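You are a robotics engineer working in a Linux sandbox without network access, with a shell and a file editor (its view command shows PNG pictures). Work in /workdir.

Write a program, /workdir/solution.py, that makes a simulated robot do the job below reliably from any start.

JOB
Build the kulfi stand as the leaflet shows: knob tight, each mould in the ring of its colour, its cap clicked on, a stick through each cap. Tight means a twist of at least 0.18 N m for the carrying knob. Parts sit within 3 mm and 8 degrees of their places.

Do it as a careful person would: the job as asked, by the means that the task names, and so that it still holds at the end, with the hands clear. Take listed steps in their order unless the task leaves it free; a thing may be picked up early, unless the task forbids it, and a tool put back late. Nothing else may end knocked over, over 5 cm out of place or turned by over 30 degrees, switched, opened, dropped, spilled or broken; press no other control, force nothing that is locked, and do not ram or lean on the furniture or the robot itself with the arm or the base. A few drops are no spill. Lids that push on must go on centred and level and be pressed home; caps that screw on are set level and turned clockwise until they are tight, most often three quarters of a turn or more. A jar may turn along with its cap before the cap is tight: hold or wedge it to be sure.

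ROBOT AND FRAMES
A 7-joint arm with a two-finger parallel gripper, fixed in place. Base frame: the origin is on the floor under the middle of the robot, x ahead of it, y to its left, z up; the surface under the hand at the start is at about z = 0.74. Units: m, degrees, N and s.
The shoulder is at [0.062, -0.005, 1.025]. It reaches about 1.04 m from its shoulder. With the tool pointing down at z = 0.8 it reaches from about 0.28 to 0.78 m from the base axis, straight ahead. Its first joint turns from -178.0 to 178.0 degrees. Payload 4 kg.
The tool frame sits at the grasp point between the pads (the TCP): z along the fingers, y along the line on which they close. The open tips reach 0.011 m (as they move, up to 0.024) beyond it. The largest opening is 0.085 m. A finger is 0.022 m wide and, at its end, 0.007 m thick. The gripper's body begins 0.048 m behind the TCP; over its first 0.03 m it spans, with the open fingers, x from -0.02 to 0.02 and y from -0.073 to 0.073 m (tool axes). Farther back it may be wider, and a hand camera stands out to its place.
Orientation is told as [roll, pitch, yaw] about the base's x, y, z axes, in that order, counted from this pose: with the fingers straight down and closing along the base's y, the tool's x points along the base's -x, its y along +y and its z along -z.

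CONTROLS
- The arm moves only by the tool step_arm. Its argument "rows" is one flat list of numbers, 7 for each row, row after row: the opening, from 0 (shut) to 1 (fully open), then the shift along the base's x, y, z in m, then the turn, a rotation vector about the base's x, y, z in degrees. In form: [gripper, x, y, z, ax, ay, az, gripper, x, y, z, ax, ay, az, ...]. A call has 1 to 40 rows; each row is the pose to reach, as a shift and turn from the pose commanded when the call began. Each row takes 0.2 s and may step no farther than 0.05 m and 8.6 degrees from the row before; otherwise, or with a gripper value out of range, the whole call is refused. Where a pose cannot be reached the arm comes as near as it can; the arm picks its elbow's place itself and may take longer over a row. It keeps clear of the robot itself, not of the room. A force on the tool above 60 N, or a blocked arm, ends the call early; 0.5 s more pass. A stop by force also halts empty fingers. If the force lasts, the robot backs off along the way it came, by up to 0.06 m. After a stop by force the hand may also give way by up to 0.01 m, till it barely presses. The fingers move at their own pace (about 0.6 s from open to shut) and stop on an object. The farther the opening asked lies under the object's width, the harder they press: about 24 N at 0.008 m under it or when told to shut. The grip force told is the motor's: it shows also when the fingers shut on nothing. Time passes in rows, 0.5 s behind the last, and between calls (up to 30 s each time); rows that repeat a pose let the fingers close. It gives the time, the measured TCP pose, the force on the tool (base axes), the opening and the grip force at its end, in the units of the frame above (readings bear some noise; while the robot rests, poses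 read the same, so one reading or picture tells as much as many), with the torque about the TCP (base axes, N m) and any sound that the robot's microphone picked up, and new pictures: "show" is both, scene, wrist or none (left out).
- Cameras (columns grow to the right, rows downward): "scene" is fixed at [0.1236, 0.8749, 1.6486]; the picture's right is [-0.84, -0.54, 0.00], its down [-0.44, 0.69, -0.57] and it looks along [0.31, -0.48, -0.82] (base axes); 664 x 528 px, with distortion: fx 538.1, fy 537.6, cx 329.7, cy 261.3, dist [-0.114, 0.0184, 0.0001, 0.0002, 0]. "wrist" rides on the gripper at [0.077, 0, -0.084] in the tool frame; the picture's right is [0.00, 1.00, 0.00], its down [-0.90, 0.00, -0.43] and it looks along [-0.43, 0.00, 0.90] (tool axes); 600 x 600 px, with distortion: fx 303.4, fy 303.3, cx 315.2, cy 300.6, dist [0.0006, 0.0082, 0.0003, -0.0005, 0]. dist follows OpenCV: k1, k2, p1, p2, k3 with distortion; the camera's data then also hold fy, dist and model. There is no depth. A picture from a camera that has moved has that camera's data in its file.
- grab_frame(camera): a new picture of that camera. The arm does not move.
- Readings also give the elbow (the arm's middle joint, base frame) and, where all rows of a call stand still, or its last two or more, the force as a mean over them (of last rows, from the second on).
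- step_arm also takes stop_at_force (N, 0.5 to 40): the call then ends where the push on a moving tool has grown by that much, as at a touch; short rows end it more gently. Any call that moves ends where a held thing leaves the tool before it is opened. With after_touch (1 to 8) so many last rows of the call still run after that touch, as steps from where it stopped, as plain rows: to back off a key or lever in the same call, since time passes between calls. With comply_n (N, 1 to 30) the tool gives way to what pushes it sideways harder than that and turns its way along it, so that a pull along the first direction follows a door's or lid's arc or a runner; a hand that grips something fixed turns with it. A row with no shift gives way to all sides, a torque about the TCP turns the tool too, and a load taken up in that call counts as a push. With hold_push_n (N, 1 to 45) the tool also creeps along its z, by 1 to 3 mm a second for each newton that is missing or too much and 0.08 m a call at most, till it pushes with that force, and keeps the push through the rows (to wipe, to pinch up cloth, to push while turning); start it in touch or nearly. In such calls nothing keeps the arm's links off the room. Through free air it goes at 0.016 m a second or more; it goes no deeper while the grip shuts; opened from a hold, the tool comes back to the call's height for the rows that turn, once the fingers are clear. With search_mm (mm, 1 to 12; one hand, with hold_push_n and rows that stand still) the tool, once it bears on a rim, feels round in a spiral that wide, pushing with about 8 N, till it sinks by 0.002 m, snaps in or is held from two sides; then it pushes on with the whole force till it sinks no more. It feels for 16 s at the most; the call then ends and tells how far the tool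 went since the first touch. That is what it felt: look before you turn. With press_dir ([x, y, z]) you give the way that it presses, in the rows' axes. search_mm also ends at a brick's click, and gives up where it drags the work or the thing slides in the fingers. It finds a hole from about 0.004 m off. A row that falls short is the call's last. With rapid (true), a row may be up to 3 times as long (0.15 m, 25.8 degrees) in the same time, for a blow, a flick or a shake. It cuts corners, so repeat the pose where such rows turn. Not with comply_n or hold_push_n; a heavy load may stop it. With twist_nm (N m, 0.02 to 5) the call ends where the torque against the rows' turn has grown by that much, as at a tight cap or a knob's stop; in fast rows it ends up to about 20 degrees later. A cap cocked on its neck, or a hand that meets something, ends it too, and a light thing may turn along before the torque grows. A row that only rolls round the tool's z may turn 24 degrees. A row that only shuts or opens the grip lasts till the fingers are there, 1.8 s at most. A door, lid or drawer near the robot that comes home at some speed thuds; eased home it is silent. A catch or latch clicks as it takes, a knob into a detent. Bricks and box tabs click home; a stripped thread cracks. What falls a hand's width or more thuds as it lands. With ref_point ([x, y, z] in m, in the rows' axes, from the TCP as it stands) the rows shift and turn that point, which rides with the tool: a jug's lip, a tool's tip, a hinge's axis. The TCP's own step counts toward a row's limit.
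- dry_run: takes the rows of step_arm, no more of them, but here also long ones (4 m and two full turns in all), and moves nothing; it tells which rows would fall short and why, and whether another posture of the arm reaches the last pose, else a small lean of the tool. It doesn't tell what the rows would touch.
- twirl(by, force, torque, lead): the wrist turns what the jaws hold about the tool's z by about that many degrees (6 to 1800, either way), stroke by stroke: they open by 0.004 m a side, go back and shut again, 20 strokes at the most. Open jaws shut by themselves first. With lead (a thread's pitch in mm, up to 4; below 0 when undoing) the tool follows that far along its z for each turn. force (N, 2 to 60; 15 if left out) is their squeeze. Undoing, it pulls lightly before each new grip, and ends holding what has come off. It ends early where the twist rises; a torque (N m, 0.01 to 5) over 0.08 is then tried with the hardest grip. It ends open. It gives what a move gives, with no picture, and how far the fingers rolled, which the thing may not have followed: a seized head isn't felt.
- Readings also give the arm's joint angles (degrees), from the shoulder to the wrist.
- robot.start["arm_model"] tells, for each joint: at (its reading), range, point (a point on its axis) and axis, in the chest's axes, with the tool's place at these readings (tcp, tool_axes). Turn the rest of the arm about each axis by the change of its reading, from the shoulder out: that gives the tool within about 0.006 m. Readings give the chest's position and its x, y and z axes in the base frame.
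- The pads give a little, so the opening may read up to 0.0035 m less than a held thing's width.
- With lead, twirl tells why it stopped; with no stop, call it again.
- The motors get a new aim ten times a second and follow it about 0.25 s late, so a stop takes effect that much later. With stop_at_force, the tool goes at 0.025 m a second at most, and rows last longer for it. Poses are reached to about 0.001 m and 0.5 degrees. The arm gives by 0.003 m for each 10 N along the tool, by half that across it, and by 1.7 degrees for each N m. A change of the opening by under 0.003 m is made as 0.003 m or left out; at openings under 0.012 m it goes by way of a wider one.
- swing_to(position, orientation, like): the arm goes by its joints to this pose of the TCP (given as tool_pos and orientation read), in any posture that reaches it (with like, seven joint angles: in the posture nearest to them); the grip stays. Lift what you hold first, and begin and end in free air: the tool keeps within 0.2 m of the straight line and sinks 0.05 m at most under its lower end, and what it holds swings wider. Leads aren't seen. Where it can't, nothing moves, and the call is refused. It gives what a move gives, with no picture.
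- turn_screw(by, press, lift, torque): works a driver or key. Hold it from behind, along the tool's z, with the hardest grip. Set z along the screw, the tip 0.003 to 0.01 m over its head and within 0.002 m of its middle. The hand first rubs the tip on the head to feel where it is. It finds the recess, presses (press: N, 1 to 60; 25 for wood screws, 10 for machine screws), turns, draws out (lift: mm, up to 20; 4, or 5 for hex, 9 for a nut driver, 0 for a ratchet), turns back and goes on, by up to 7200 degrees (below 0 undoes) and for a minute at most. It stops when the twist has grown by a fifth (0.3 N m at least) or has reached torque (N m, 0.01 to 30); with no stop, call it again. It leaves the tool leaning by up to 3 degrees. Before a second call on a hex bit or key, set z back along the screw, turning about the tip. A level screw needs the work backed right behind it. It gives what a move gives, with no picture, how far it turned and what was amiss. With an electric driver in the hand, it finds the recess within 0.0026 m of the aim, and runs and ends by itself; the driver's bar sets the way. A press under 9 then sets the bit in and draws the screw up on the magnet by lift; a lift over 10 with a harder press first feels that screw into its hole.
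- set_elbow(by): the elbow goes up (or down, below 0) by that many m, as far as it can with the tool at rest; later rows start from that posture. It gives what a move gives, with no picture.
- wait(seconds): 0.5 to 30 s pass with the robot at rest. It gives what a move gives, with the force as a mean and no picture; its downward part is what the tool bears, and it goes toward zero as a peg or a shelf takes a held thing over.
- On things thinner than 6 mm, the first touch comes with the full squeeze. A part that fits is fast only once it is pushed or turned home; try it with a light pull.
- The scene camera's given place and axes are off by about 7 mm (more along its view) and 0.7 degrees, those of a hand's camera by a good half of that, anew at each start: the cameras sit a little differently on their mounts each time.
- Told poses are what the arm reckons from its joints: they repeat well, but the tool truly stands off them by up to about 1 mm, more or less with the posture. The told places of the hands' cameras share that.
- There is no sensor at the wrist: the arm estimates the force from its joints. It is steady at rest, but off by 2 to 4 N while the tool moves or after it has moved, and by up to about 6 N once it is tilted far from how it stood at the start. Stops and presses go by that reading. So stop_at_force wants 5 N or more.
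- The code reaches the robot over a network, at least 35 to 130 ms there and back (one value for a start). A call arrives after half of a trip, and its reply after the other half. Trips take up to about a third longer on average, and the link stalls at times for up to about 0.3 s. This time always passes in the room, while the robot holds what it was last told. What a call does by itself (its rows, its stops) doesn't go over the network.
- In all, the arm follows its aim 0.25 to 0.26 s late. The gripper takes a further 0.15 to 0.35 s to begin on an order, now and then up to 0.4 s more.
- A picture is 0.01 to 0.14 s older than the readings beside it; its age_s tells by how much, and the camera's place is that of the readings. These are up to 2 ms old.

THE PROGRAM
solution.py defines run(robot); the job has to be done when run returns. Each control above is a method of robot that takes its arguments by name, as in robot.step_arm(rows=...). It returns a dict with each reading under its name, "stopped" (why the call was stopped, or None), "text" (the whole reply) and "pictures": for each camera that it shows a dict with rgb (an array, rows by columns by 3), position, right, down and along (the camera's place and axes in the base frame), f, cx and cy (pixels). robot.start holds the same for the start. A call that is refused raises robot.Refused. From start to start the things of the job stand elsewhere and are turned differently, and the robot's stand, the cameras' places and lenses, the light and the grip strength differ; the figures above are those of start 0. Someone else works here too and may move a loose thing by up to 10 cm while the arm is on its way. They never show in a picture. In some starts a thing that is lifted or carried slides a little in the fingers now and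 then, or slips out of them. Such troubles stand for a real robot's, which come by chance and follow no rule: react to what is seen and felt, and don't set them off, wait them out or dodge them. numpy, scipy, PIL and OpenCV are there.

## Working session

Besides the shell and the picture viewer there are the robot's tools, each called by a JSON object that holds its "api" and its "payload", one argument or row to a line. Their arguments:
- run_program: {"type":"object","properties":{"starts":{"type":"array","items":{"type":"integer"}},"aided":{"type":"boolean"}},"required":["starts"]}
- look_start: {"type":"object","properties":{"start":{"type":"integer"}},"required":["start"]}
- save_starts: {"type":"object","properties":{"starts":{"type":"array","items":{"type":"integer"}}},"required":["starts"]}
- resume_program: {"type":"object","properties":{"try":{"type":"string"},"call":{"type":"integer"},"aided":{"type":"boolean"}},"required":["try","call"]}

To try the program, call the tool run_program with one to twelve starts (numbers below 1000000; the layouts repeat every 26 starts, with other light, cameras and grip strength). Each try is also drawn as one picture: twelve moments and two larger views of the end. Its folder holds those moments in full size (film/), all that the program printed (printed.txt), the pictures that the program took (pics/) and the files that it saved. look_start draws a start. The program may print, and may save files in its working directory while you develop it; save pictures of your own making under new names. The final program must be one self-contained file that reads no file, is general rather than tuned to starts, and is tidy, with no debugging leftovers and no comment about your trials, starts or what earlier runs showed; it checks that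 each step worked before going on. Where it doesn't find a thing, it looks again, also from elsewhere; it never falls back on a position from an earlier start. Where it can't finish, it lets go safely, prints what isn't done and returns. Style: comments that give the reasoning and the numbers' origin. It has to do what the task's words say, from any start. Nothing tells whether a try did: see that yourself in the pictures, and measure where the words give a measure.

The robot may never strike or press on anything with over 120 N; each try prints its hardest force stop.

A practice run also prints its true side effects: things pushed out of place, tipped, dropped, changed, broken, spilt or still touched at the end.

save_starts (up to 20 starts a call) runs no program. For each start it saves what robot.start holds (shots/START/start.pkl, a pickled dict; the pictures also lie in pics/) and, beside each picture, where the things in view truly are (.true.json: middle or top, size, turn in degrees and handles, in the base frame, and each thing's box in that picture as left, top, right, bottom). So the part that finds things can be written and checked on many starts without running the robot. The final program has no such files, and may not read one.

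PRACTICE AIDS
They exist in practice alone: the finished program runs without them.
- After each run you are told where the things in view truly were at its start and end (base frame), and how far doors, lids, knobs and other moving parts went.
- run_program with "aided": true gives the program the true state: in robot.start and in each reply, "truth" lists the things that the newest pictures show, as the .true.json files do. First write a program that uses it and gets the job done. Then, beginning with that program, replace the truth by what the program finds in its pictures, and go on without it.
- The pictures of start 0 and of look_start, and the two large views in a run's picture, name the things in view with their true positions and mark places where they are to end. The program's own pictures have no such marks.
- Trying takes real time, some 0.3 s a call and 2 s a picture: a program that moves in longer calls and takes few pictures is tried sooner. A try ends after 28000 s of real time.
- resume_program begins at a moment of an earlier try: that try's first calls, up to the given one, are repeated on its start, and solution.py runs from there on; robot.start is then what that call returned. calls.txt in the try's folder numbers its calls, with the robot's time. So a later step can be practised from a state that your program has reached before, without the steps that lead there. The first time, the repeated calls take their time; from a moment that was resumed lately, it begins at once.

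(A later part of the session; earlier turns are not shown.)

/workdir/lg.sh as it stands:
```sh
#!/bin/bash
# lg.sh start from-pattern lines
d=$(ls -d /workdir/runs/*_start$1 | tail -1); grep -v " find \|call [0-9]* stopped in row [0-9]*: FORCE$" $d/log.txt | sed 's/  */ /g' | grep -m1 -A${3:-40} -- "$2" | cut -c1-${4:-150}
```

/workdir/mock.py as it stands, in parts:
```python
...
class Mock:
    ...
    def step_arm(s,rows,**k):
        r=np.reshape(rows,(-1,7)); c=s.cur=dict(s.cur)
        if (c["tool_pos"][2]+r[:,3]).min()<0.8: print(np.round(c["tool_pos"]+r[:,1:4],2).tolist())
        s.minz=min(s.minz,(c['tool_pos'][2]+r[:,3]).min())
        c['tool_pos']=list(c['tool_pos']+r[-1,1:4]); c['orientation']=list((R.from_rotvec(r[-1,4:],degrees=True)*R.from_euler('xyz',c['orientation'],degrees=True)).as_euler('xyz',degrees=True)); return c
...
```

{"api": "run_program", "payload": {
  "starts": [0,3,4,5,8,11,12,16],
  "aided": true
}}

```text
start 0: the program ran to its end; ended at 991 s after 421 calls; force stops 0; side effects: none; picture: runs/015_start0/film.png
truly, at the start (base frame, m): kulfi stand middle [0.628, 0.313, 0.806], turned -90.0 degrees; drip dish middle [0.705, 0.505, 0.759], turned -90.0 degrees; holder plate middle [0.493, 0.656, 0.765], turned -154.0 degrees; spacer tube middle [0.57, 0.181, 0.771], turned -17.0 degrees; red mould middle [0.715, 0.017, 0.786], turned -90.0 degrees; bamboo stick middle [0.53, 0.157, 0.812], turned -90.0 degrees; yellow mould middle [0.501, 0.008, 0.786], turned -6.0 degrees; bamboo stick middle [0.53, 0.122, 0.812], turned -90.0 degrees; green mould middle [0.814, 0.052, 0.776], turned -56.0 degrees; bamboo stick middle [0.53, 0.087, 0.812], turned -90.0 degrees; blue mould middle [0.715, 0.087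, 0.786], turned -90.0 degrees; bamboo stick middle [0.53, 0.052, 0.812], turned -90.0 degrees; carrying knob middle [0.483, 0.138, 0.766], turned -63.0 degrees; red mould cap middle [0.641, 0.161, 0.76], turned -94.0 degrees; yellow mould cap middle [0.802, -0.099, 0.75], turned -114.0 degrees; green mould cap middle [0.63, 0.087, 0.76], turned -90.0 degrees
truly, at the end (base frame, m): kulfi stand middle [0.628, 0.313, 0.806], turned -90.0 degrees; drip dish middle [0.629, 0.312, 0.759], turned 0.0 degrees; holder plate middle [0.629, 0.313, 0.807], turned -90.0 degrees; spacer tube middle [0.628, 0.313, 0.838], turned -31.0 degrees; red mould middle [0.593, 0.349, 0.79], turned -110.0 degrees; bamboo stick middle [0.665, 0.349, 0.821], turned -131.0 degrees; yellow mould middle [0.593, 0.278, 0.79], turned -10.0 degrees; bamboo stick middle [0.593, 0.277, 0.82], turned -80.0 degrees; green mould middle [0.665, 0.276, 0.79], turned 43.0 degrees; bamboo stick middle [0.593, 0.349, 0.82], turned 150.0 degrees; blue mould middle [0.665, 0.349, 0.79], turned -95.0 degrees; bamboo stick middle [0.665, 0.276, 0.821], turned 140.0 degrees; carrying knob middle [0.628, 0.313, 0.876], turned -53.0 degrees; red mould cap middle [0.593, 0.349, 0.827], turned -113.0 degrees; yellow mould cap middle [0.593, 0.278, 0.827], turned -46.0 degrees; green mould cap middle [0.665, 0.276, 0.827], turned -111.0 degrees

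start 3: the program ran to its end; ended at 1093 s after 499 calls; force stops 0; side effects: none; picture: runs/015_start3/film.png
truly, at the start (base frame, m): kulfi stand middle [0.306, -0.593, 0.806], turned -5.0 degrees; drip dish middle [0.505, -0.655, 0.759], turned -180.0 degrees; holder plate middle [0.639, -0.438, 0.766], turned -117.0 degrees; spacer tube middle [0.114, -0.518, 0.771], turned 37.0 degrees; red mould middle [0.017, -0.665, 0.786], turned -180.0 degrees; bamboo stick middle [0.157, -0.48, 0.812], turned 180.0 degrees; yellow mould middle [0.157, -0.665, 0.786], turned 180.0 degrees; bamboo stick middle [0.122, -0.48, 0.812], turned -180.0 degrees; green mould middle [-0.038, -0.737, 0.776], turned 159.0 degrees; bamboo stick middle [0.087, -0.48, 0.812], turned 180.0 degrees; blue mould middle [0.087, -0.696, 0.786], turned 9.0 degrees; bamboo stick middle [0.052, -0.48, 0.812], turned -180.0 degrees; carrying knob middle [0.064, -0.436, 0.766], turned 154.0 degrees; red mould cap middle [0.157, -0.58, 0.76], turned 180.0 degrees; yellow mould cap middle [-0.053, -0.58, 0.76], turned 180.0 degrees; green mould cap middle [0.087, -0.58, 0.76], turned 180.0 degrees
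truly, at the end (base frame, m): kulfi stand middle [0.308, -0.589, 0.806], turned -19.0 degrees; drip dish middle [0.308, -0.589, 0.759], turned 160.0 degrees; holder plate middle [0.307, -0.589, 0.807], turned 161.0 degrees; spacer tube middle [0.308, -0.589, 0.838], turned 86.0 degrees; red mould middle [0.352, -0.568, 0.79], turned 142.0 degrees; bamboo stick middle [0.285, -0.543, 0.821], turned 170.0 degrees; yellow mould middle [0.285, -0.543, 0.79], turned -163.0 degrees; bamboo stick middle [0.353, -0.567, 0.821], turned -169.0 degrees; green mould middle [0.261, -0.611, 0.79], turned -99.0 degrees; bamboo stick middle [0.262, -0.61, 0.82], turned 44.0 degrees; blue mould middle [0.329, -0.635, 0.79], turned 53.0 degrees; bamboo stick middle [0.329, -0.636, 0.821], turned 120.0 degrees; carrying knob middle [0.308, -0.589, 0.876], turned 140.0 degrees; red mould cap middle [0.352, -0.568, 0.827], turned -118.0 degrees; yellow mould cap middle [0.285, -0.543, 0.827], turned -149.0 degrees; green mould cap middle [0.261, -0.611, 0.827], turned 154.0 degrees

start 4: the program ran to its end; ended at 1447 s after 677 calls; force stops 0; side effects: none; picture: runs/015_start4/film.png
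truly, at the start (base frame, m): kulfi stand middle [0.66, 0.215, 0.806], turned -90.0 degrees; drip dish middle [0.705, 0.405, 0.759], turned -90.0 degrees; holder plate middle [0.511, 0.481, 0.767], turned 101.0 degrees; spacer tube middle [0.518, 0.093, 0.771], turned -109.0 degrees; red mould middle [0.715, -0.083, 0.786], turned -90.0 degrees; bamboo stick middle [0.53, 0.057, 0.812], turned -90.0 degrees; yellow mould middle [0.567, 0.064, 0.786], turned 93.0 degrees; bamboo stick middle [0.53, 0.022, 0.812], turned -90.0 degrees; green mould middle [0.791, -0.063, 0.776], turned -37.0 degrees; bamboo stick middle [0.53, -0.013, 0.812], turned -90.0 degrees; blue mould middle [0.512, -0.104, 0.786], turned -177.0 degrees; bamboo stick middle [0.53, -0.048, 0.812], turned -90.0 degrees; carrying knob middle [0.571, -0.175, 0.766], turned 105.0 degrees; red mould cap middle [0.636, 0.075, 0.76], turned 114.0 degrees; yellow mould cap middle [0.654, -0.184, 0.76], turned 173.0 degrees; green mould cap middle [0.63, -0.013, 0.76], turned -90.0 degrees
truly, at the end (base frame, m): kulfi stand middle [0.661, 0.214, 0.806], turned -162.0 degrees; drip dish middle [0.661, 0.214, 0.759], turned -71.0 degrees; holder plate middle [0.661, 0.214, 0.807], turned -163.0 degrees; spacer tube middle [0.661, 0.214, 0.838], turned 109.0 degrees; red mould middle [0.616, 0.237, 0.79], turned -93.0 degrees; bamboo stick middle [0.616, 0.237, 0.821], turned 157.0 degrees; yellow mould middle [0.637, 0.168, 0.79], turned 117.0 degrees; bamboo stick middle [0.637, 0.168, 0.821], turned -63.0 degrees; green mould middle [0.707, 0.19, 0.79], turned -58.0 degrees; bamboo stick middle [0.706, 0.191, 0.821], turned 172.0 degrees; blue mould middle [0.684, 0.259, 0.79], turned -159.0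 degrees; bamboo stick middle [0.619, 0.041, 0.753], turned -31.0 degrees; red mould cap middle [0.616, 0.237, 0.827], turned 82.0 degrees; yellow mould cap middle [0.637, 0.168, 0.827], turned -152.0 degrees; green mould cap middle [0.707, 0.19, 0.827], turned -112.0 degrees; blue mould cap middle [0.684, 0.259, 0.827], turned -32.0 degrees

start 5: the program ran to its end; ended at 904 s after 397 calls; force stops 0; side effects: kulfi yellow cap is still touched; picture: runs/015_start5/film.png
truly, at the start (base frame, m): kulfi stand middle [0.491, -0.477, 0.806], turned -135.0 degrees; drip dish middle [0.682, -0.374, 0.759], turned -135.0 degrees; holder plate middle [0.626, -0.169, 0.767], turned -137.0 degrees; spacer tube middle [0.287, -0.58, 0.771], turned 16.0 degrees; red mould middle [0.341, -0.741, 0.786], turned -135.0 degrees; bamboo stick middle [0.309, -0.511, 0.812], turned -135.0 degrees; yellow mould middle [0.366, -0.462, 0.758], turned 170.0 degrees; bamboo stick middle [0.284, -0.536, 0.812], turned -135.0 degrees; green mould middle [0.397, -0.775, 0.776], turned -13.0 degrees; bamboo stick middle [0.259, -0.561, 0.812], turned -135.0 degrees; blue mould middle [0.41, -0.651, 0.786], turned -83.0 degrees; bamboo stick middle [0.235, -0.586, 0.812], turned -135.0 degrees; carrying knob middle [0.06, -0.728, 0.756], turned 162.0 degrees; red mould cap middle [0.38, -0.582, 0.76], turned -135.0 degrees; yellow mould cap middle [0.196, -0.761, 0.758], turned -151.0 degrees; green mould cap middle [0.283, -0.668, 0.76], turned 140.0 degrees
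truly, at the end (base frame, m): kulfi stand middle [0.49, -0.476, 0.806], turned -152.0 degrees; drip dish middle [0.49, -0.476, 0.759], turned -151.0 degrees; holder plate middle [0.49, -0.476, 0.807], turned -152.0 degrees; bamboo stick middle [0.309, -0.511, 0.812], turned -135.0 degrees; yellow mould middle [0.441, -0.46, 0.79], turned 45.0 degrees; bamboo stick middle [0.284, -0.536, 0.812], turned -135.0 degrees; green mould middle [0.475, -0.524, 0.79], turned 78.0 degrees; bamboo stick middle [0.259, -0.561, 0.812], turned -135.0 degrees; bamboo stick middle [0.235, -0.586, 0.812], turned -135.0 degrees; yellow mould cap middle [0.195, -0.761, 0.798], turned -150.0 degrees; napkin middle [0.104, -0.866, 0.772], its own corners [[0.165, -0.822, 0.74], [0.146, -0.913, 0.744], [0.041, -0.915, 0.741], [0.069, -0.84, 0.775]], 19% lying open; mould board middle [0.295, -0.646, 0.759], turned -135.0 degrees

start 8: the program ran to its end; ended at 1000 s after 438 calls; force stops 0; side effects: none; picture: runs/015_start8/film.png
truly, at the start (base frame, m): kulfi stand middle [0.621, 0.211, 0.806], turned -92.0 degrees; drip dish middle [0.705, 0.405, 0.759], turned -90.0 degrees; holder plate middle [0.503, 0.48, 0.767], turned -124.0 degrees; spacer tube middle [0.569, 0.029, 0.771], turned 36.0 degrees; red mould middle [0.738, 0.047, 0.786], turned 18.0 degrees; bamboo stick middle [0.522, 0.043, 0.812], turned -88.0 degrees; yellow mould middle [0.575, -0.106, 0.786], turned 71.0 degrees; bamboo stick middle [0.524, 0.009, 0.812], turned -88.0 degrees; green mould middle [0.716, -0.158, 0.786], turned -88.0 degrees; bamboo stick middle [0.525, -0.026, 0.812], turned -88.0 degrees; blue mould middle [0.71, -0.019, 0.786], turned -88.0 degrees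; bamboo stick middle [0.527, -0.061, 0.812], turned -88.0 degrees; carrying knob middle [0.417, -0.198, 0.757], turned 83.0 degrees; red mould cap middle [0.622, 0.048, 0.76], turned -88.0 degrees; yellow mould cap middle [0.783, -0.16, 0.75], turned 51.0 degrees; green mould cap middle [0.625, -0.022, 0.76], turned -88.0 degrees
truly, at the end (base frame, m): kulfi stand middle [0.621, 0.211, 0.806], turned -94.0 degrees; drip dish middle [0.621, 0.211, 0.759], turned -94.0 degrees; holder plate middle [0.621, 0.211, 0.807], turned -94.0 degrees; spacer tube middle [0.62, 0.211, 0.838], turned 37.0 degrees; red mould middle [0.587, 0.25, 0.79], turned -7.0 degrees; bamboo stick middle [0.582, 0.178, 0.82], turned -66.0 degrees; yellow mould middle [0.583, 0.178, 0.79], turned 103.0 degrees; bamboo stick middle [0.587, 0.249, 0.82], turned -56.0 degrees; green mould middle [0.655, 0.173, 0.79], turned -107.0 degrees; bamboo stick middle [0.655, 0.173, 0.82], turned -46.0 degrees; blue mould middle [0.659, 0.245, 0.79], turned -88.0 degrees; bamboo stick middle [0.658, 0.245, 0.82], turned 24.0 degrees; carrying knob middle [0.621, 0.211, 0.876], turned 78.0 degrees; red mould cap middle [0.587, 0.25, 0.827], turned -93.0 degrees; yellow mould cap middle [0.583, 0.178, 0.827], turned 114.0 degrees; green mould cap middle [0.655, 0.173, 0.827], turned -90.0 degrees

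start 11: the program ran to its end; ended at 211 s after 97 calls; force stops 0; side effects: none; picture: runs/015_start11/film.png
truly, at the start (base frame, m): kulfi stand middle [0.668, 0.367, 0.806], turned -90.0 degrees; drip dish middle [0.757, 0.557, 0.759], turned -90.0 degrees; holder plate middle [0.55, 0.682, 0.767], turned -69.0 degrees; spacer tube middle [0.547, 0.042, 0.771], turned 121.0 degrees; red mould middle [0.762, 0.05, 0.786], turned -93.0 degrees; bamboo stick middle [0.584, 0.2, 0.812], turned -93.0 degrees; yellow mould middle [0.739, 0.197, 0.786], turned 109.0 degrees; bamboo stick middle [0.583, 0.165, 0.812], turned -93.0 degrees; green mould middle [0.793, -0.026, 0.786], turned 177.0 degrees; bamboo stick middle [0.581, 0.13, 0.812], turned -93.0 degrees; blue mould middle [0.765, 0.12, 0.786], turned -93.0 degrees; bamboo stick middle [0.579, 0.095, 0.812], turned -93.0 degrees; carrying knob middle [0.581, -0.032, 0.766], turned -136.0 degrees; red mould cap middle [0.635, 0.22, 0.76], turned 47.0 degrees; yellow mould cap middle [0.688, -0.045, 0.76], turned -100.0 degrees; green mould cap middle [0.681, 0.125, 0.76], turned -93.0 degrees
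truly, at the end (base frame, m): kulfi stand middle [0.668, 0.367, 0.806], turned -90.0 degrees; drip dish middle [0.757, 0.557, 0.759], turned -90.0 degrees; holder plate middle [0.55, 0.682, 0.767], turned -69.0 degrees; spacer tube middle [0.547, 0.042, 0.771], turned 121.0 degrees; red mould middle [0.762, 0.05, 0.786], turned -93.0 degrees; bamboo stick middle [0.584, 0.2, 0.812], turned -93.0 degrees; yellow mould middle [0.739, 0.197, 0.786], turned 109.0 degrees; bamboo stick middle [0.583, 0.165, 0.812], turned -93.0 degrees; green mould middle [0.793, -0.026, 0.786], turned 177.0 degrees; bamboo stick middle [0.581, 0.13, 0.812], turned -93.0 degrees; blue mould middle [0.765, 0.12, 0.786], turned -93.0 degrees; bamboo stick middle [0.579, 0.095, 0.812], turned -93.0 degrees; carrying knob middle [0.581, -0.032, 0.766], turned -136.0 degrees; red mould cap middle [0.635, 0.22, 0.76], turned 47.0 degrees; yellow mould cap middle [0.688, -0.045, 0.76], turned -100.0 degrees; green mould cap middle [0.681, 0.125, 0.76], turned -93.0 degrees

start 12: the program ran to its end; ended at 1730 s after 788 calls; force stops 0; side effects: none; picture: runs/015_start12/film.png
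truly, at the start (base frame, m): kulfi stand middle [0.566, 0.263, 0.806], turned 87.0 degrees; drip dish middle [0.705, 0.455, 0.759], turned -90.0 degrees; holder plate middle [0.499, 0.564, 0.766], turned 97.0 degrees; spacer tube middle [0.583, -0.038, 0.771], turned 35.0 degrees; red mould middle [0.717, -0.035, 0.786], turned -85.0 degrees; bamboo stick middle [0.521, 0.089, 0.812], turned -85.0 degrees; yellow mould middle [0.721, 0.135, 0.786], turned -151.0 degrees; bamboo stick middle [0.524, 0.054, 0.812], turned -85.0 degrees; green mould middle [0.799, -0.138, 0.758], turned -88.0 degrees; bamboo stick middle [0.527, 0.019, 0.812], turned -85.0 degrees; blue mould middle [0.711, 0.034, 0.786], turned -85.0 degrees; bamboo stick middle [0.53, -0.016, 0.812], turned -85.0 degrees; carrying knob middle [0.479, -0.063, 0.766], turned -91.0 degrees; red mould cap middle [0.582, 0.088, 0.76], turned 8.0 degrees; yellow mould cap middle [0.669, -0.148, 0.76], turned 160.0 degrees; green mould cap middle [0.65, -0.028, 0.76], turned 112.0 degrees
truly, at the end (base frame, m): kulfi stand middle [0.574, 0.292, 0.806], turned -92.0 degrees; drip dish middle [0.575, 0.293, 0.759], turned -2.0 degrees; holder plate middle [0.574, 0.292, 0.807], turned 88.0 degrees; spacer tube middle [0.575, 0.292, 0.838], turned -96.0 degrees; red mould middle [0.54, 0.329, 0.79], turned -97.0 degrees; bamboo stick middle [0.536, 0.257, 0.821], turned -62.0 degrees; yellow mould middle [0.537, 0.258, 0.79], turned -118.0 degrees; green mould middle [0.609, 0.254, 0.79], turned 36.0 degrees; bamboo stick middle [0.61, 0.254, 0.82], turned -43.0 degrees; bamboo stick middle [0.612, 0.327, 0.82], turned -83.0 degrees; carrying knob middle [0.574, 0.292, 0.876], turned 93.0 degrees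; red mould cap middle [0.54, 0.329, 0.827], turned 7.0 degrees; yellow mould cap middle [0.537, 0.258, 0.827], turned -168.0 degrees; green mould cap middle [0.609, 0.254, 0.827], turned -165.0 degrees; blue mould cap middle [0.612, 0.326, 0.827], turned -97.0 degrees; plate board middle [0.62, 0.492, 0.749], turned -90.0 degrees

start 16: the program ran to its end; ended at 1244 s after 595 calls; force stops 0; side effects: none; picture: runs/015_start16/film.png
truly, at the start (base frame, m): kulfi stand middle [0.608, 0.323, 0.806], turned 177.0 degrees; drip dish middle [0.705, 0.505, 0.759], turned -90.0 degrees; holder plate middle [0.52, 0.539, 0.767], turned -81.0 degrees; spacer tube middle [0.494, 0.131, 0.771], turned 144.0 degrees; red mould middle [0.728, 0.128, 0.786], turned -164.0 degrees; bamboo stick middle [0.53, 0.157, 0.812], turned -90.0 degrees; yellow mould middle [0.755, 0.238, 0.758], turned -2.0 degrees; bamboo stick middle [0.53, 0.122, 0.812], turned -90.0 degrees; green mould middle [0.786, -0.082, 0.776], turned -130.0 degrees; bamboo stick middle [0.53, 0.087, 0.812], turned -90.0 degrees; blue mould middle [0.572, 0.099, 0.786], turned -1.0 degrees; bamboo stick middle [0.53, 0.052, 0.812], turned -90.0 degrees; carrying knob middle [0.488, -0.169, 0.756], turned -33.0 degrees; red mould cap middle [0.602, 0.194, 0.76], turned 131.0 degrees; yellow mould cap middle [0.765, 0.04, 0.757], turned 28.0 degrees; green mould cap middle [0.63, 0.087, 0.76], turned -90.0 degrees
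truly, at the end (base frame, m): kulfi stand middle [0.607, 0.323, 0.806], turned 164.0 degrees; drip dish middle [0.607, 0.323, 0.759], turned -105.0 degrees; holder plate middle [0.607, 0.323, 0.807], turned -105.0 degrees; spacer tube middle [0.607, 0.323, 0.838], turned 152.0 degrees; red mould middle [0.582, 0.367, 0.79], turned -75.0 degrees; bamboo stick middle [0.631, 0.278, 0.82], turned -175.0 degrees; yellow mould middle [0.562, 0.297, 0.79], turned 3.0 degrees; bamboo stick middle [0.581, 0.367, 0.82], turned -65.0 degrees; green mould middle [0.632, 0.278, 0.79], turned -38.0 degrees; bamboo stick middle [0.65, 0.349, 0.821], turned -156.0 degrees; blue mould middle [0.651, 0.348, 0.79], turned 24.0 degrees; bamboo stick middle [0.562, 0.297, 0.821], turned -95.0 degrees; carrying knob middle [0.607, 0.323, 0.876], turned 164.0 degrees; red mould cap middle [0.582, 0.367, 0.827], turned 155.0 degrees; yellow mould cap middle [0.562, 0.297, 0.827], turned 81.0 degrees; green mould cap middle [0.632, 0.278, 0.827], turned -126.0 degrees
```

```bash
cd /workdir && python sm.py 015 14
```

```text
# 0 tw .02 .06 .01 .32 .37 .41 .29 12 2240 press 17 21 17 17 991.2 END calls 421 pics 90 cpu 110
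# 3 tw .19 .49 .1 .41 .5 .36 .23 17 2280 press 30 19 24 28 1093.2 END calls 499 pics 110 cpu 128
    [knob] 540.7 TRUTH moved kulfi stand [0.306, -0.593, 0.806] [0.308, -0.589, 0.806] 0 pic 40
    [knob] 540.7 TRUTH moved drip dish [0.306, -0.593, 0.759] [0.308, -0.589, 0.759] 0 pic 40
    [knob] 540.7 TRUTH moved holder plate [0.305, -0.593, 0.807] [0.307, -0.589, 0.807] 0 pic 40
    [knob] 540.7 TRUTH moved spacer tube [0.306, -0.594, 0.838] [0.308, -0.589, 0.838] 0 pic 40
    [st blue cap] 898.3 SETBACK something has been moved
    [st blue cap] 898.3 around stick for the blue cap
    [st green cap] 960.6 SETBACK something has been moved
    [st green cap] 960.6 around stick for the green cap
# 4 tw -.06 .41 .0 .23 .37 .24 .27 29 2424 press 28 23 14 22 1446.7 END calls 677 pics 147 cpu 198
    [drip dish] 124.3 call 35 heard: thud|stopped in row 7: the held thing left the tool
    [drip dish] 124.3 aim off 200.14 90.88
    [drip dish] 124.3 SETBACK the arm stopped short (stopped in row 7: the held thing left the tool; the commanded pose is now the measured one)
    [drip dish] 127.9 around drip dish
    [spacer tube] 272.2 call 94 heard: thud|stopped in row 6: the held thing left the tool
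    [spacer tube] 272.2 aim off 188.41 49.69
    [spacer tube] 272.2 SETBACK the arm stopped short (stopped in row 6: the held thing left the tool; the commanded pose is now the measured one)
    [spacer tube] 276.6 around spacer tube
    [st blue cap] 1015.1 call 477 heard: thud|stopped in row 4: the held thing left the tool
    [st blue cap] 1015.1 aim off 264.79 12.73
    [st blue cap] 1015.1 SETBACK the arm stopped short (stopped in row 4: the held thing left the tool; the commanded pose is now the measured one)
    [st blue cap] 1019.1 around stick for the blue cap
    [st blue cap] 1034.5 SETBACK there is no way to grip the stick for the blue cap
    [st blue cap] 1034.5 around stick for the blue cap
# 5 tw .01 .01 .09 .37 .52 .5 .12 13 2232 press 20 25 26 903.8 END calls 397 pics 88 cpu 118
    [drip dish] 118.5 call 33 heard: thud|stopped in row 11: the held thing left the tool
    [drip dish] 119.3 SETBACK the drip dish is not in the fingers
    [drip dish] 123.7 around drip dish
    228.9 REST knob
    258.1 REST knob
    [blue mould] 530.7 aim off 0.93 1.11
    853.6 REST yellow cap
    [yellow cap] 875.1 SETBACK there is no place to put the yellow cap down
    [yellow cap] 877.1 held pic 76 [-1. 1.6 0.2 0. 0.6 0. ] sup 0.86/0.72 seen 0.9 err [-1.1 -0. -0.6] tilt 22.2/22
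    [yellow cap] 877.1 SETBACK there is no place to put the yellow cap down
    [yellow cap] 879.2 held pic 77 [-0. 0. 0. 0.1 0.1 0. ] sup 0.86/0.86 seen 0.9 err [-1.1 -0. -0.5] tilt 22.0/22
    [yellow cap] 879.2 SETBACK there is no place to put the yellow cap down
    [yellow cap] 881.3 held pic 78 [-0. 0. 0. 0.1 0.1 0. ] sup 0.86/0.86 seen 0.9 err [-1.1 -0. -0.5] tilt 22.1/22
    [yellow cap] 881.3 SETBACK there is no place to put the yellow cap down
# 8 tw .1 .02 .02 .38 .46 .35 .46 13 2240 press 26 26 13 24 1000.1 END calls 438 pics 93 cpu 114
    230.0 REST knob
# 11 tw  0 [] press  210.9 END calls 97 pics 46 cpu 61
    [drip dish] 67.8 SETBACK there is no way to grip the drip dish
    [drip dish] 67.8 around drip dish
    [drip dish] 110.7 SETBACK there is no way to grip the drip dish
    [drip dish] 110.7 around drip dish
    [drip dish] 123.2 SETBACK there is no way to grip the drip dish
    [drip dish] 123.2 around drip dish
    [drip dish] 135.6 SETBACK there is no way to grip the drip dish
    [drip dish] 135.6 around drip dish
    [drip dish] 148.0 SETBACK there is no way to grip the drip dish
    [drip dish] 148.0 around drip dish
    [drip dish] 160.8 SETBACK there is no way to grip the drip dish
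    [drip dish] 160.8 around drip dish
    [drip dish] 173.2 SETBACK there is no way to grip the drip dish
    [drip dish] 173.2 around drip dish
# 12 tw .07 .42 .37 .28 -.11 .2 .23 30 2544 press 19 21 13 19 1729.6 END calls 788 pics 198 cpu 207
    [holder plate] 153.8 aim off 1.62 0.2
    [spacer tube] 241.2 searched [-1.27 -1.12 0. ] 0.4
    [knob] 589.3 SETBACK the knob is not in the fingers
    [knob] 594.4 around knob
    [knob] 596.6 aim off 4.24 0.41
    [knob] 597.4 TRUTH moved kulfi stand [0.566, 0.263, 0.806] [0.575, 0.292, 0.806] 0 pic 30
    [knob] 597.4 TRUTH moved drip dish [0.567, 0.264, 0.759] [0.575, 0.292, 0.759] 0 pic 30
    [knob] 597.4 TRUTH moved holder plate [0.567, 0.264, 0.807] [0.574, 0.292, 0.807] 0 pic 30
    [knob] 597.4 TRUTH moved spacer tube [0.566, 0.263, 0.838] [0.575, 0.292, 0.838] 0 pic 30
    [blue mould] 1037.9 aim off 5.34 0.56
    [blue mould] 1038.7 held pic 105 [-0. -0.4 -0.4 1.8 7.9 0. ] sup 0.75/0.34 seen 0.8 err [-0.1 0.8 0.7] tilt 8.7/9
    [blue mould] 1038.7 SETBACK the blue mould has slid in the fingers
    [blue mould] 1040.6 held pic 106 [-0.1 0. 0. 0.4 0.2 0. ] sup 0.76/0.76 seen 0.8 err [0. 0.7 0.6] tilt 9.0/9
    [blue mould] 1043.1 aim off 1.79 0.5
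# 16 tw .0 -.01 .03 .45 .39 .46 .42 12 2216 press 12 16 27 27 33 32 33 32 33 1243.6 END calls 595 pics 114 cpu 150
    236.6 REST knob
    273.2 REST knob
    [red mould] 578.4 aim off 0.18 0.93
    655.5 REST yellow mould
    [yellow mould] 718.2 held pic 58 [0.2 0. 0.4 0.2 2. 0. ] sup 0.60/0.58 seen 0.9 err [-0.1 2.4 0.4] tilt 1.1/2
    [yellow mould] 730.6 placed pic 59 [-0.7 1.5 0.4 -3.7 -0.2 0. ] sup 0.82/0.38 seen 1.0 err [-1.1 1.8 -1.6] tilt 3.7/7 1.7
    [yellow cap] 885.0 carrier pic 77 [ 0.2 -0.1 -0. 0.1 0.2 0. ] sup 0.75/0.76 seen 0.7 err [-1.2 2. -1.6] tilt 3.6/7
    [yellow cap] 887.7 carrier pic 78 [-0. 0.1 -0. -0. 0.1 0. ] sup 0.75/0.76 seen 0.7 err [-1.2 2. -1.6] tilt 3.6/7
    [st yellow cap] 1228.2 carrier pic 112 [ 0. -0.3 -0. 0.2 -0.4 0. ] sup 0.54/0.56 seen 1.3 err [0.2 0.2 0.4] tilt 3.4/0
    [st yellow cap] 1230.7 carrier pic 113 [ 0.4 -0. -0. 0. -0.3 0. ] sup 0.55/0.56 seen 2.4 err [0.4 0.1 0.4] tilt 3.4/0
```

```bash
cd /workdir && for s in 12 4 3; do echo "# $s"; ./lg.sh $s "== knob" 75 110 | grep "stroke\|lowered\|SETBACK\|== knob\|placed pic" | head -32 | sed 's/stroke//; s/^ *[0-9.]* //' ; done
```

```text
# 12
== knob final cost 0.9 slant 0 w 33/47 tcp [ 0. 0. 36.] call 86
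lowered -5.0 [-0.79 -0.46 8.11] F [-0.1 0.5 0.2]
z 163.4 F [-0.2 0.2 -0.4] T [-0.03 -0.21 0. ] w 41.1  152 -152 0.07
z 162.2 F [-0.6 0.3 1. ] T [-0.07 -0.21 0.03] w 41.1  472 -152 0.02
z 162.2 F [-0.2 0.2 -0.1] T [ 0.17 -0.13 0.01] w 41.1  640 0 -0.03
z 161.6 F [-1.9 0.2 0.8] T [ 0.04 -0.29 -0.04] w 41.1  792 -152 -0.01
z 160.6 F [-0.8 1.1 -0.1] T [-0.2 -0.27 -0.09] w 41.1  816 144 0.13
z 160.8 F [-1.2 0.5 0.4] T [-0.09 -0.16 0.07] w 41.1  840 120 -0.13
z 160.2 F [-1. 0. 0.4] T [-0.08 -0.2 0.23] w 41.1  1112 -152 -0.04
z 159.2 F [-0.8 0.3 0.5] T [ 0.09 -0.21 -0.06] w 41.1  1432 -152 0.04
z 157.9 F [-0.5 0.7 0. ] T [-0.06 0. 0.04] w 41.1  1752 -152 -0.02
z 157.2 F [-0.7 -1.1 0.4] T [ 0.2 -0.05 -0.07] w 41.1  2072 -152 0.05
z 156.5 F [-0.5 0.8 -0.4] T [-0.06 -0.13 0.16] w 41.1  2104 136 -0.04
z 156.4 F [-0.9 0.9 -0.1] T [-0.29 -0.18 0.05] w 41.1  2176 64 0.53
z 156.0 F [-0.5 0.3 0.1] T [-0.08 -0.28 -0.17] w 41.1  2200 40 0.62
z 154.8 F [-1.1 -0.1 -0.5] T [-0.12 -0.29 -0.07] w 41.1  2216 24 0.21
z 153.1 F [-1.5 0.1 -0.2] T [ 0.06 -0.32 0. ] w 41.1  2240 0 -0.05
z 153.1 F [-1.3 0.8 -0.7] T [-0.25 -0.11 -0.08] w 41.1  2248 -8 0.29
z 153.1 F [-1.2 0. -0.5] T [-0.05 -0.4 -0.04] w 41.1  2272 -32 0.13
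z 152.9 F [ 0.1 0.6 -0.3] T [-0.17 -0.11 0.1 ] w 41.1  2296 -56 -0.01
z 152.6 F [-0.5 0.3 0.3] T [-0.18 -0.1 -0.02] w 41.1  2312 -72 -0.02
z 152.6 F [-1.1 0.2 0.6] T [-0.22 -0.16 0.11] w 41.1  2352 -112 0.06
z 152.2 F [-1.7 0.2 0.6] T [-0.06 -0.46 0.15] w 41.1  2392 -152 -0.05
z 156.2 F [-0.4 1.5 0.9] T [-0.14 -0.13 -0.06] w 41.1  2400 160 0.34
z 155.7 F [-0.5 0.7 -0.3] T [-0.24 -0.03 0.02] w 41.1  2424 136 0.09
z 156.3 F [-1.6 -0.2 0.9] T [ 0.13 -0.23 0.05] w 41.1  2432 128 0.07
z 156.1 F [-1.2 0.3 -0.4] T [-0.19 -0.18 -0.19] w 41.1  2440 120 0.42
z 155.6 F [-1.7 0.3 1. ] T [-0.24 -0.35 -0.08] w 41.1  2464 96 0.37
z 155.5 F [-0.6 1.1 0.4] T [-0.19 -0.15 -0.07] w 41.1  2480 80 0.28
z 155.6 F [-1.8 0.5 0.5] T [-0.1 -0.39 0.14] w 41.1  2504 56 -0.11
z 155.1 F [-2.8 -0.1 0.3] T [-0.15 -0.12 -0.07] w 41.1  2520 40 0.2
z 155.1 F [-4.1 -1.2 -0.7] T [-0.2 0.05 -0.09] w 41.1  2544 16 0.23
# 4
== knob final cost 0.9 slant 0 w 33/47 tcp [ 0. 0. 36.] call 123
lowered -5.0 [-0.29 -0.02 7.53] F [ 0.1 -0.5 2.6]
z 162.8 F [ 1.2 -1.4 0.4] T [0.05 0.19 0.2 ] w 41.2  160 -160 0.11
z 162.4 F [ 0.4 -2.2 0.2] T [0.23 0.05 0.26] w 41.6  368 -48 -0.2
z 162.3 F [ 2.3 -0.1 -0.4] T [0.04 0.47 0.37] w 41.6  480 -160 -0.03
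z 162.1 F [ 0.8 -0.8 0. ] T [0.16 0.18 0.04] w 41.6  528 112 0.13
z 162.2 F [-0.5 -1.4 1.8] T [0.24 0.13 0.25] w 41.6  552 88 -0.12
z 161.2 F [ 0.6 -1.7 0.4] T [0.32 0.22 0.14] w 41.6  800 -160 -0.03
z 160.1 F [ 0.5 -0.4 2.9] T [0.01 0.19 0.19] w 41.6  1120 -160 0.02
z 159.6 F [-0.3 -1.5 0.9] T [0.29 0.21 0.03] w 41.6  1240 40 0.09
z 158.7 F [1.3 0.8 1. ] T [-0.19 0.28 0.22] w 41.6  1440 -160 0.09
z 156.6 F [0.1 0. 2. ] T [-0.07 0.03 0.31] w 41.2  1760 -160 0.02
z 156.3 F [ 1.4 -1.4 1.4] T [0.27 0.31 0.17] w 41.6  2080 -160 0.03
z 155.5 F [ 0.1 -0.8 1.5] T [0.04 0.26 0.07] w 41.2  2160 80 0.38
z 156.4 F [ 0.9 -0.8 2.1] T [0.16 0.36 0.32] w 41.2  2176 64 0.21
z 155.9 F [ 0.7 -2. 2.1] T [0.07 0.41 0.22] w 41.2  2200 40 0.2
z 155.9 F [-0.5 -1.2 2. ] T [ 0.29 -0.02 0.31] w 41.2  2224 16 0.22
z 155.5 F [ 0.1 -2.2 1.2] T [0.26 0.22 0.2 ] w 41.2  2248 -8 0.21
z 156.2 F [ 0.6 -1.3 3.2] T [0.11 0. 0.22] w 41.2  2272 -32 -0.14
z 155.9 F [ 0.5 -0.6 1.1] T [0.1 0.1 0.17] w 41.6  2280 -40 0.18
z 156.5 F [ 0.2 -1. 0.5] T [0.22 0.13 0.14] w 41.2  2304 -64 -0.03
z 156.2 F [ 0.1 -1.4 0.9] T [0. 0.23 0.16] w 41.6  2312 -72 0.58
z 156.6 F [-0.6 -0.5 1.9] T [ 0.01 -0.01 0.14] w 41.2  2320 -80 0.35
z 156.3 F [ 1.1 -1.3 1.2] T [0.08 0.33 0.26] w 41.2  2336 -96 -0.14
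z 156.6 F [0.1 0.1 0.1] T [-0.14 0.08 0.24] w 41.2  2344 -104 -0.06
z 155.9 F [ 0.5 -0.2 2.4] T [0.06 0.33 0.34] w 41.2  2352 -112 0.41
z 156.0 F [ 0.6 -1.2 0.7] T [ 0.22 -0.03 0.32] w 41.2  2376 -136 0.0
z 157.0 F [ 1.2 -0.8 2.5] T [0.16 0.26 0.14] w 41.2  2384 152 0.23
z 156.2 F [-1.8 -1.3 0.3] T [ 0.23 -0.06 0.16] w 41.6  2400 136 0.37
z 156.6 F [ 0.4 -1.5 0.9] T [0.03 0.29 0.27] w 41.2  2408 128 0.24
z 156.6 F [ 0.2 -1.4 1.7] T [0.21 0.2 0.28] w 41.6  2424 112 0.27
placed pic 42 [ 0. 0.1 -0.2 0. 0. 0. ] sup 0.75/0.77 seen 1.0 err [-0.1 -0.1 -0.8] tilt 0.0/0 0.2
# 3
== knob final cost 1.3 slant 4 w 33/47 tcp [-1. 0. 36.] call 107
lowered -5.0 [0.04 0.72 8.15] F [-1.3 -0.7 2.3]
z 162.7 F [-1.9 -0.6 1. ] T [-0.04 -0.25 0.1 ] w 41.3  152 -152 0.03
z 162.7 F [-0.9 -1.5 -0.1] T [ 0.1 -0.12 -0.04] w 41.3  328 -8 0.02
z 162.5 F [-2.1 -0.1 -0.3] T [ 0.01 -0.29 0.14] w 41.3  360 -40 -0.04
z 162.3 F [-2.3 -0.1 0. ] T [-0.07 -0.22 0.06] w 41.3  472 -152 0.02
z 161.5 F [-2. -1.7 1.4] T [ 0.11 -0.23 0.13] w 41.3  504 136 0.03
z 160.9 F [-2.3 -0.8 1.3] T [ 0.07 -0.24 0.11] w 41.3  792 -152 0.03
z 159.9 F [-1. 0.1 1.4] T [-0.11 -0.08 0.12] w 41.3  1112 -152 -0.06
z 158.7 F [-1.4 -0.7 0.8] T [-0.07 -0.2 -0.06] w 41.3  1432 -152 0.09
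z 157.1 F [-1.8 -1.2 0.5] T [ 0.04 -0.25 0.05] w 41.3  1752 -152 -0.06
z 155.8 F [-1.1 -0.5 1.8] T [ 0.1 -0.22 0.04] w 41.3  2072 -152 0.11
z 156.0 F [-0.9 -0.6 1.3] T [ 0.11 -0.07 0.06] w 41.3  2160 80 0.19
z 155.8 F [-1.5 -0.9 0.4] T [ 0.07 -0.24 0.05] w 41.3  2184 56 0.49
z 155.9 F [-1. -1.5 1.5] T [ 0.08 -0.2 0.17] w 41.3  2200 40 0.1
z 156.6 F [-0.6 0.5 0.1] T [-0.14 -0.06 0.12] w 41.3  2208 32 0.41
z 155.7 F [-1.4 -0.5 0.4] T [ 0.08 -0.32 0.1 ] w 41.3  2232 8 0.5
z 155.6 F [-1.7 -0.8 -0.2] T [ 0.08 -0.31 0.11] w 41.3  2256 -16 0.36
z 155.4 F [-1.5 -0.3 0.7] T [-0.07 -0.31 0.02] w 41.3  2280 -40 0.23
placed pic 40 [0.5 0.6 0. 0. 0. 0. ] sup 0.62/0.65 seen 1.0 err [-0.8 0.1 -0.6] tilt 0.0/0 0.8
lowered 12.0 [-0.21 -0.25 11.15] F [-0.6 0. 0.4]
lowered -5.0 [ 0.29 -0.45 -0.55] F [-1.2 -0.2 2.8]
placed pic 45 [ 0.6 -0.6 -0.1 0. -0.1 0. ] sup 0.66/0.66 seen 0.6 err [-1.2 -0.5 -0.1] tilt 0.1/0 0.8
lowered 12.0 [ 0.18 0.54 11.69] F [-1.5 0.7 1.3]
lowered -5.0 [ 0.38 -0.56 0.29] F [-1.9 0.5 1.5]
placed pic 50 [ 0.6 -0.7 0. -1. -0.3 0. ] sup 0.77/0.78 seen 0.6 err [-0.8 -1.2 0. ] tilt 1.1/0 0.9
lowered 12.0 [ 0.58 0.49 11.45] F [-0.6 0. 1.6]
```

```bash
cd /workdir && grep -A42 "stroke 2104" runs/015_start12/log.txt | sed 's/  */ /g' | cut -c1-150 | head -46; sed -n 160,176p runs/015_start12/calls.txt | tr '\n' ';'
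```

```text
 461.7 z 156.5 F [-0.5 0.8 -0.4] T [-0.06 -0.13 0.16] w 41.1 stroke 2104 136 -0.04
 465.6 call 167 stopped in row 11: the torque grew by the amount asked
 468.1 z 156.4 F [-0.9 0.9 -0.1] T [-0.29 -0.18 0.05] w 41.1 stroke 2176 64 0.53
 474.9 z 156.0 F [-0.5 0.3 0.1] T [-0.08 -0.28 -0.17] w 41.1 stroke 2200 40 0.62
 477.4 call 175 stopped in row 3: the torque grew by the amount asked
 481.9 z 154.8 F [-1.1 -0.1 -0.5] T [-0.12 -0.29 -0.07] w 41.1 stroke 2216 24 0.21
 488.9 z 153.1 F [-1.5 0.1 -0.2] T [ 0.06 -0.32 0. ] w 41.1 stroke 2240 0 -0.05
 491.3 call 183 stopped in row 3: the torque grew by the amount asked
 494.3 z 153.1 F [-1.3 0.8 -0.7] T [-0.25 -0.11 -0.08] w 41.1 stroke 2248 -8 0.29
 499.7 z 153.1 F [-1.2 0. -0.5] T [-0.05 -0.4 -0.04] w 41.1 stroke 2272 -32 0.13
 505.0 z 152.9 F [ 0.1 0.6 -0.3] T [-0.17 -0.11 0.1 ] w 41.1 stroke 2296 -56 -0.01
 507.7 call 195 stopped in row 3: the torque grew by the amount asked
 511.1 z 152.6 F [-0.5 0.3 0.3] T [-0.18 -0.1 -0.02] w 41.1 stroke 2312 -72 -0.02
 514.9 call 199 stopped in row 6: the torque grew by the amount asked
 518.3 z 152.6 F [-1.1 0.2 0.6] T [-0.22 -0.16 0.11] w 41.1 stroke 2352 -112 0.06
 525.0 z 152.2 F [-1.7 0.2 0.6] T [-0.06 -0.46 0.15] w 41.1 stroke 2392 -152 -0.05
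 537.7 call 210 stopped in row 3: the torque grew by the amount asked
 540.2 z 156.2 F [-0.4 1.5 0.9] T [-0.14 -0.13 -0.06] w 41.1 stroke 2400 160 0.34
 545.3 z 155.7 F [-0.5 0.7 -0.3] T [-0.24 -0.03 0.02] w 41.1 stroke 2424 136 0.09
 547.7 call 218 stopped in row 3: the torque grew by the amount asked
 551.6 z 156.3 F [-1.6 -0.2 0.9] T [ 0.13 -0.23 0.05] w 41.1 stroke 2432 128 0.07
 554.2 call 222 stopped in row 3: the torque grew by the amount asked
 556.7 z 156.1 F [-1.2 0.3 -0.4] T [-0.19 -0.18 -0.19] w 41.1 stroke 2440 120 0.42
 559.4 call 226 stopped in row 3: the torque grew by the amount asked
 562.0 z 155.6 F [-1.7 0.3 1. ] T [-0.24 -0.35 -0.08] w 41.1 stroke 2464 96 0.37
 564.5 call 230 stopped in row 3: the torque grew by the amount asked
 567.6 z 155.5 F [-0.6 1.1 0.4] T [-0.19 -0.15 -0.07] w 41.1 stroke 2480 80 0.28
 573.1 call 235 stopped in row 3: the held thing left the tool
 575.0 z 155.6 F [-1.8 0.5 0.5] T [-0.1 -0.39 0.14] w 41.1 stroke 2504 56 -0.11
 578.2 call 238 stopped in row 4: the torque grew by the amount asked
 579.7 call 239 stopped in row 3: the held thing left the tool
 581.5 z 155.1 F [-2.8 -0.1 0.3] T [-0.15 -0.12 -0.07] w 41.1 stroke 2520 40 0.2
 585.0 call 242 stopped in row 3: the held thing left the tool
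 588.0 z 155.1 F [-4.1 -1.2 -0.7] T [-0.2 0.05 -0.09] w 41.1 stroke 2544 16 0.23
 589.3 SETBACK the knob is not in the fingers F [-7.3 -0.1 1.8]
 594.4 around knob F [-0.7 0.9 0.3]
 596.6 aim off 4.24 0.41 F [-1. 0.2 -1.1]
 597.4 TRUTH moved kulfi stand [0.566, 0.263, 0.806] [0.575, 0.292, 0.806] 0 pic 30
 597.4 TRUTH moved drip dish [0.567, 0.264, 0.759] [0.575, 0.292, 0.759] 0 pic 30
 597.4 TRUTH moved holder plate [0.567, 0.264, 0.807] [0.574, 0.292, 0.807] 0 pic 30
 597.4 TRUTH moved spacer tube [0.566, 0.263, 0.838] [0.575, 0.292, 0.838] 0 pic 30
 997.8 == blue mould final cost 1.0 slant 0 w 41/55 tcp [ 0. 0. 83.] call 424
1024.7 close pic 103 [ 0.3 0.1 -0.4 0. 0. 0. ] sup 0.87/0.87 seen 1.0 err [1.1 0.6 0.1] tilt 0.0/0 0.99
160 454.9 s step_arm;161 455.7 s step_arm;162 457.0 s step_arm;163 459.1 s step_arm;164 460.3 s step_arm;165 461.7 s step_arm;166 463.0 s step_arm;167 465.6 s step_arm;168 466.8 s step_arm;169 468.1 s step_arm;170 469.5 s step_arm;171 471.4 s step_arm;172 472.8 s step_arm;173 474.9 s step_arm;174 476.2 s step_arm;175 477.4 s step_arm;176 479.6 s step_arm;
```

```bash
cd /workdir && grep -A2 "stroke 2080" runs/015_start4/log.txt | cut -c1-100; cat > solution.py <<'EOF'
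import numpy as np
def run(robot):
    def go(g,angles,dz=0,**k):
        return robot.step_arm(rows=[v for a in angles for v in (g/85,0,0,dz/1e3,0,0,a)],**k)
    def yaw(r):
        p=r['pictures']['wrist']['right']; return np.degrees(np.arctan2(p[1],p[0]))
    for i in range(16):
        push=2.4*(i%2)
        go(23,[0,0])
        w=go(23,[0,-3,-6,-8],-push,show='wrist')
        o=go(41,[0,0],show='wrist')
        go(41,[0],push)
        print('push',push,'dT %.2f'%(w['ft_torque'][2]-o['ft_torque'][2]),'Fz',w['force'][2],'dyaw %.1f cam %.3f j7 %.1f'%(w['orientation'][2]-o['orientation'][2],yaw(w)-yaw(o),w['joint angles'][6]-o['joint angles'][6]),[t['yaw'] for t in o['truth'] if t['name'][-4:] in('knob','tand')])
EOF
```

```text
 540.0    z 156.3 F [ 1.4 -1.4  1.4] T [0.27 0.31 0.17] w 41.6 stroke 2080 -160 0.03
 554.5    call 204 stopped in row 11: the torque grew by the amount asked
 556.8    z 155.5 F [ 0.1 -0.8  1.5] T [0.04 0.26 0.07] w 41.2 stroke 2160 80 0.38
```

{"api": "resume_program", "payload": {
  "try": "015_start12",
  "call": 165,
  "aided": true
}}

```text
start 12: the program ran to its end; ended at 542 s after 64 calls; force stops 0; side effects: none; picture: runs/016_start12/film.png
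truly, at the start (base frame, m): kulfi stand middle [0.566, 0.263, 0.806], turned 87.0 degrees; drip dish middle [0.705, 0.455, 0.759], turned -90.0 degrees; holder plate middle [0.499, 0.564, 0.766], turned 97.0 degrees; spacer tube middle [0.583, -0.038, 0.771], turned 35.0 degrees; red mould middle [0.717, -0.035, 0.786], turned -85.0 degrees; bamboo stick middle [0.521, 0.089, 0.812], turned -85.0 degrees; yellow mould middle [0.721, 0.135, 0.786], turned -151.0 degrees; bamboo stick middle [0.524, 0.054, 0.812], turned -85.0 degrees; green mould middle [0.799, -0.138, 0.758], turned -88.0 degrees; bamboo stick middle [0.527, 0.019, 0.812], turned -85.0 degrees; blue mould middle [0.711, 0.034, 0.786], turned -85.0 degrees; bamboo stick middle [0.53, -0.016, 0.812], turned -85.0 degrees; carrying knob middle [0.479, -0.063, 0.766], turned -91.0 degrees; red mould cap middle [0.582, 0.088, 0.76], turned 8.0 degrees; yellow mould cap middle [0.669, -0.148, 0.76], turned 160.0 degrees; green mould cap middle [0.65, -0.028, 0.76], turned 112.0 degrees
truly, at the end (base frame, m): kulfi stand middle [0.567, 0.264, 0.806], turned 76.0 degrees; drip dish middle [0.568, 0.264, 0.759], turned 165.0 degrees; holder plate middle [0.568, 0.264, 0.807], turned -104.0 degrees; spacer tube middle [0.567, 0.264, 0.838], turned 72.0 degrees; red mould middle [0.717, -0.035, 0.786], turned -85.0 degrees; bamboo stick middle [0.521, 0.089, 0.812], turned -85.0 degrees; yellow mould middle [0.721, 0.135, 0.786], turned -151.0 degrees; bamboo stick middle [0.524, 0.054, 0.812], turned -85.0 degrees; green mould middle [0.799, -0.138, 0.758], turned -88.0 degrees; bamboo stick middle [0.527, 0.019, 0.812], turned -85.0 degrees; bamboo stick middle [0.53, -0.016, 0.812], turned -85.0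 degrees; carrying knob middle [0.567, 0.264, 0.876], turned -100.0 degrees; red mould cap middle [0.582, 0.088, 0.76], turned 8.0 degrees; yellow mould cap middle [0.669, -0.148, 0.76], turned 160.0 degrees; green mould cap middle [0.65, -0.028, 0.76], turned 112.0 degrees; blue mould cap middle [0.646, 0.093, 0.76], turned -78.0 degrees
push 0.0 dT -0.02 Fz -0.3 dyaw 0.5 cam 0.506 j7 0.5 [87.0, -27.0]
push 2.4 dT 0.04 Fz 5.2 dyaw 0.2 cam 0.182 j7 0.2 [87.0, -35.0]
push 0.0 dT 0.01 Fz 0.1 dyaw 0.0 cam 0.000 j7 0.0 [87.0, -43.0]
push 2.4 dT 0.04 Fz 5.0 dyaw 0.1 cam 0.026 j7 0.0 [87.0, -51.0]
push 0.0 dT 0.10 Fz 0.3 dyaw 0.1 cam 0.056 j7 0.0 [87.0, -59.0]
push 2.4 dT 0.31 Fz 4.6 dyaw 0.0 cam 0.065 j7 0.0 [87.0, -66.0]
push 0.0 dT 0.22 Fz 3.6 dyaw 0.6 cam 0.578 j7 0.5 [87.0, -74.0]
push 2.4 dT 0.40 Fz 5.5 dyaw 0.0 cam 0.034 j7 0.1 [87.0, -80.0]
push 0.0 dT 0.19 Fz 0.6 dyaw 0.7 cam 0.743 j7 0.6 [85.0, -86.0]
push 2.4 dT 0.23 Fz 2.9 dyaw 1.1 cam 1.093 j7 0.8 [85.0, -89.0]
push 0.0 dT 0.27 Fz 1.8 dyaw 0.2 cam 0.213 j7 0.2 [84.0, -90.0]
push 2.4 dT 0.48 Fz 2.8 dyaw 1.2 cam 1.190 j7 0.9 [83.0, -92.0]
push 0.0 dT 0.25 Fz 0.5 dyaw 0.6 cam 0.569 j7 0.6 [78.0, -97.0]
push 2.4 dT 0.37 Fz 3.6 dyaw 0.0 cam 0.032 j7 0.0 [78.0, -97.0]
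push 0.0 dT 0.49 Fz 0.1 dyaw 0.7 cam 0.758 j7 0.5 [76.0, -100.0]
push 2.4 dT 0.48 Fz 4.0 dyaw 0.1 cam 0.064 j7 0.0 [76.0, -100.0]
```

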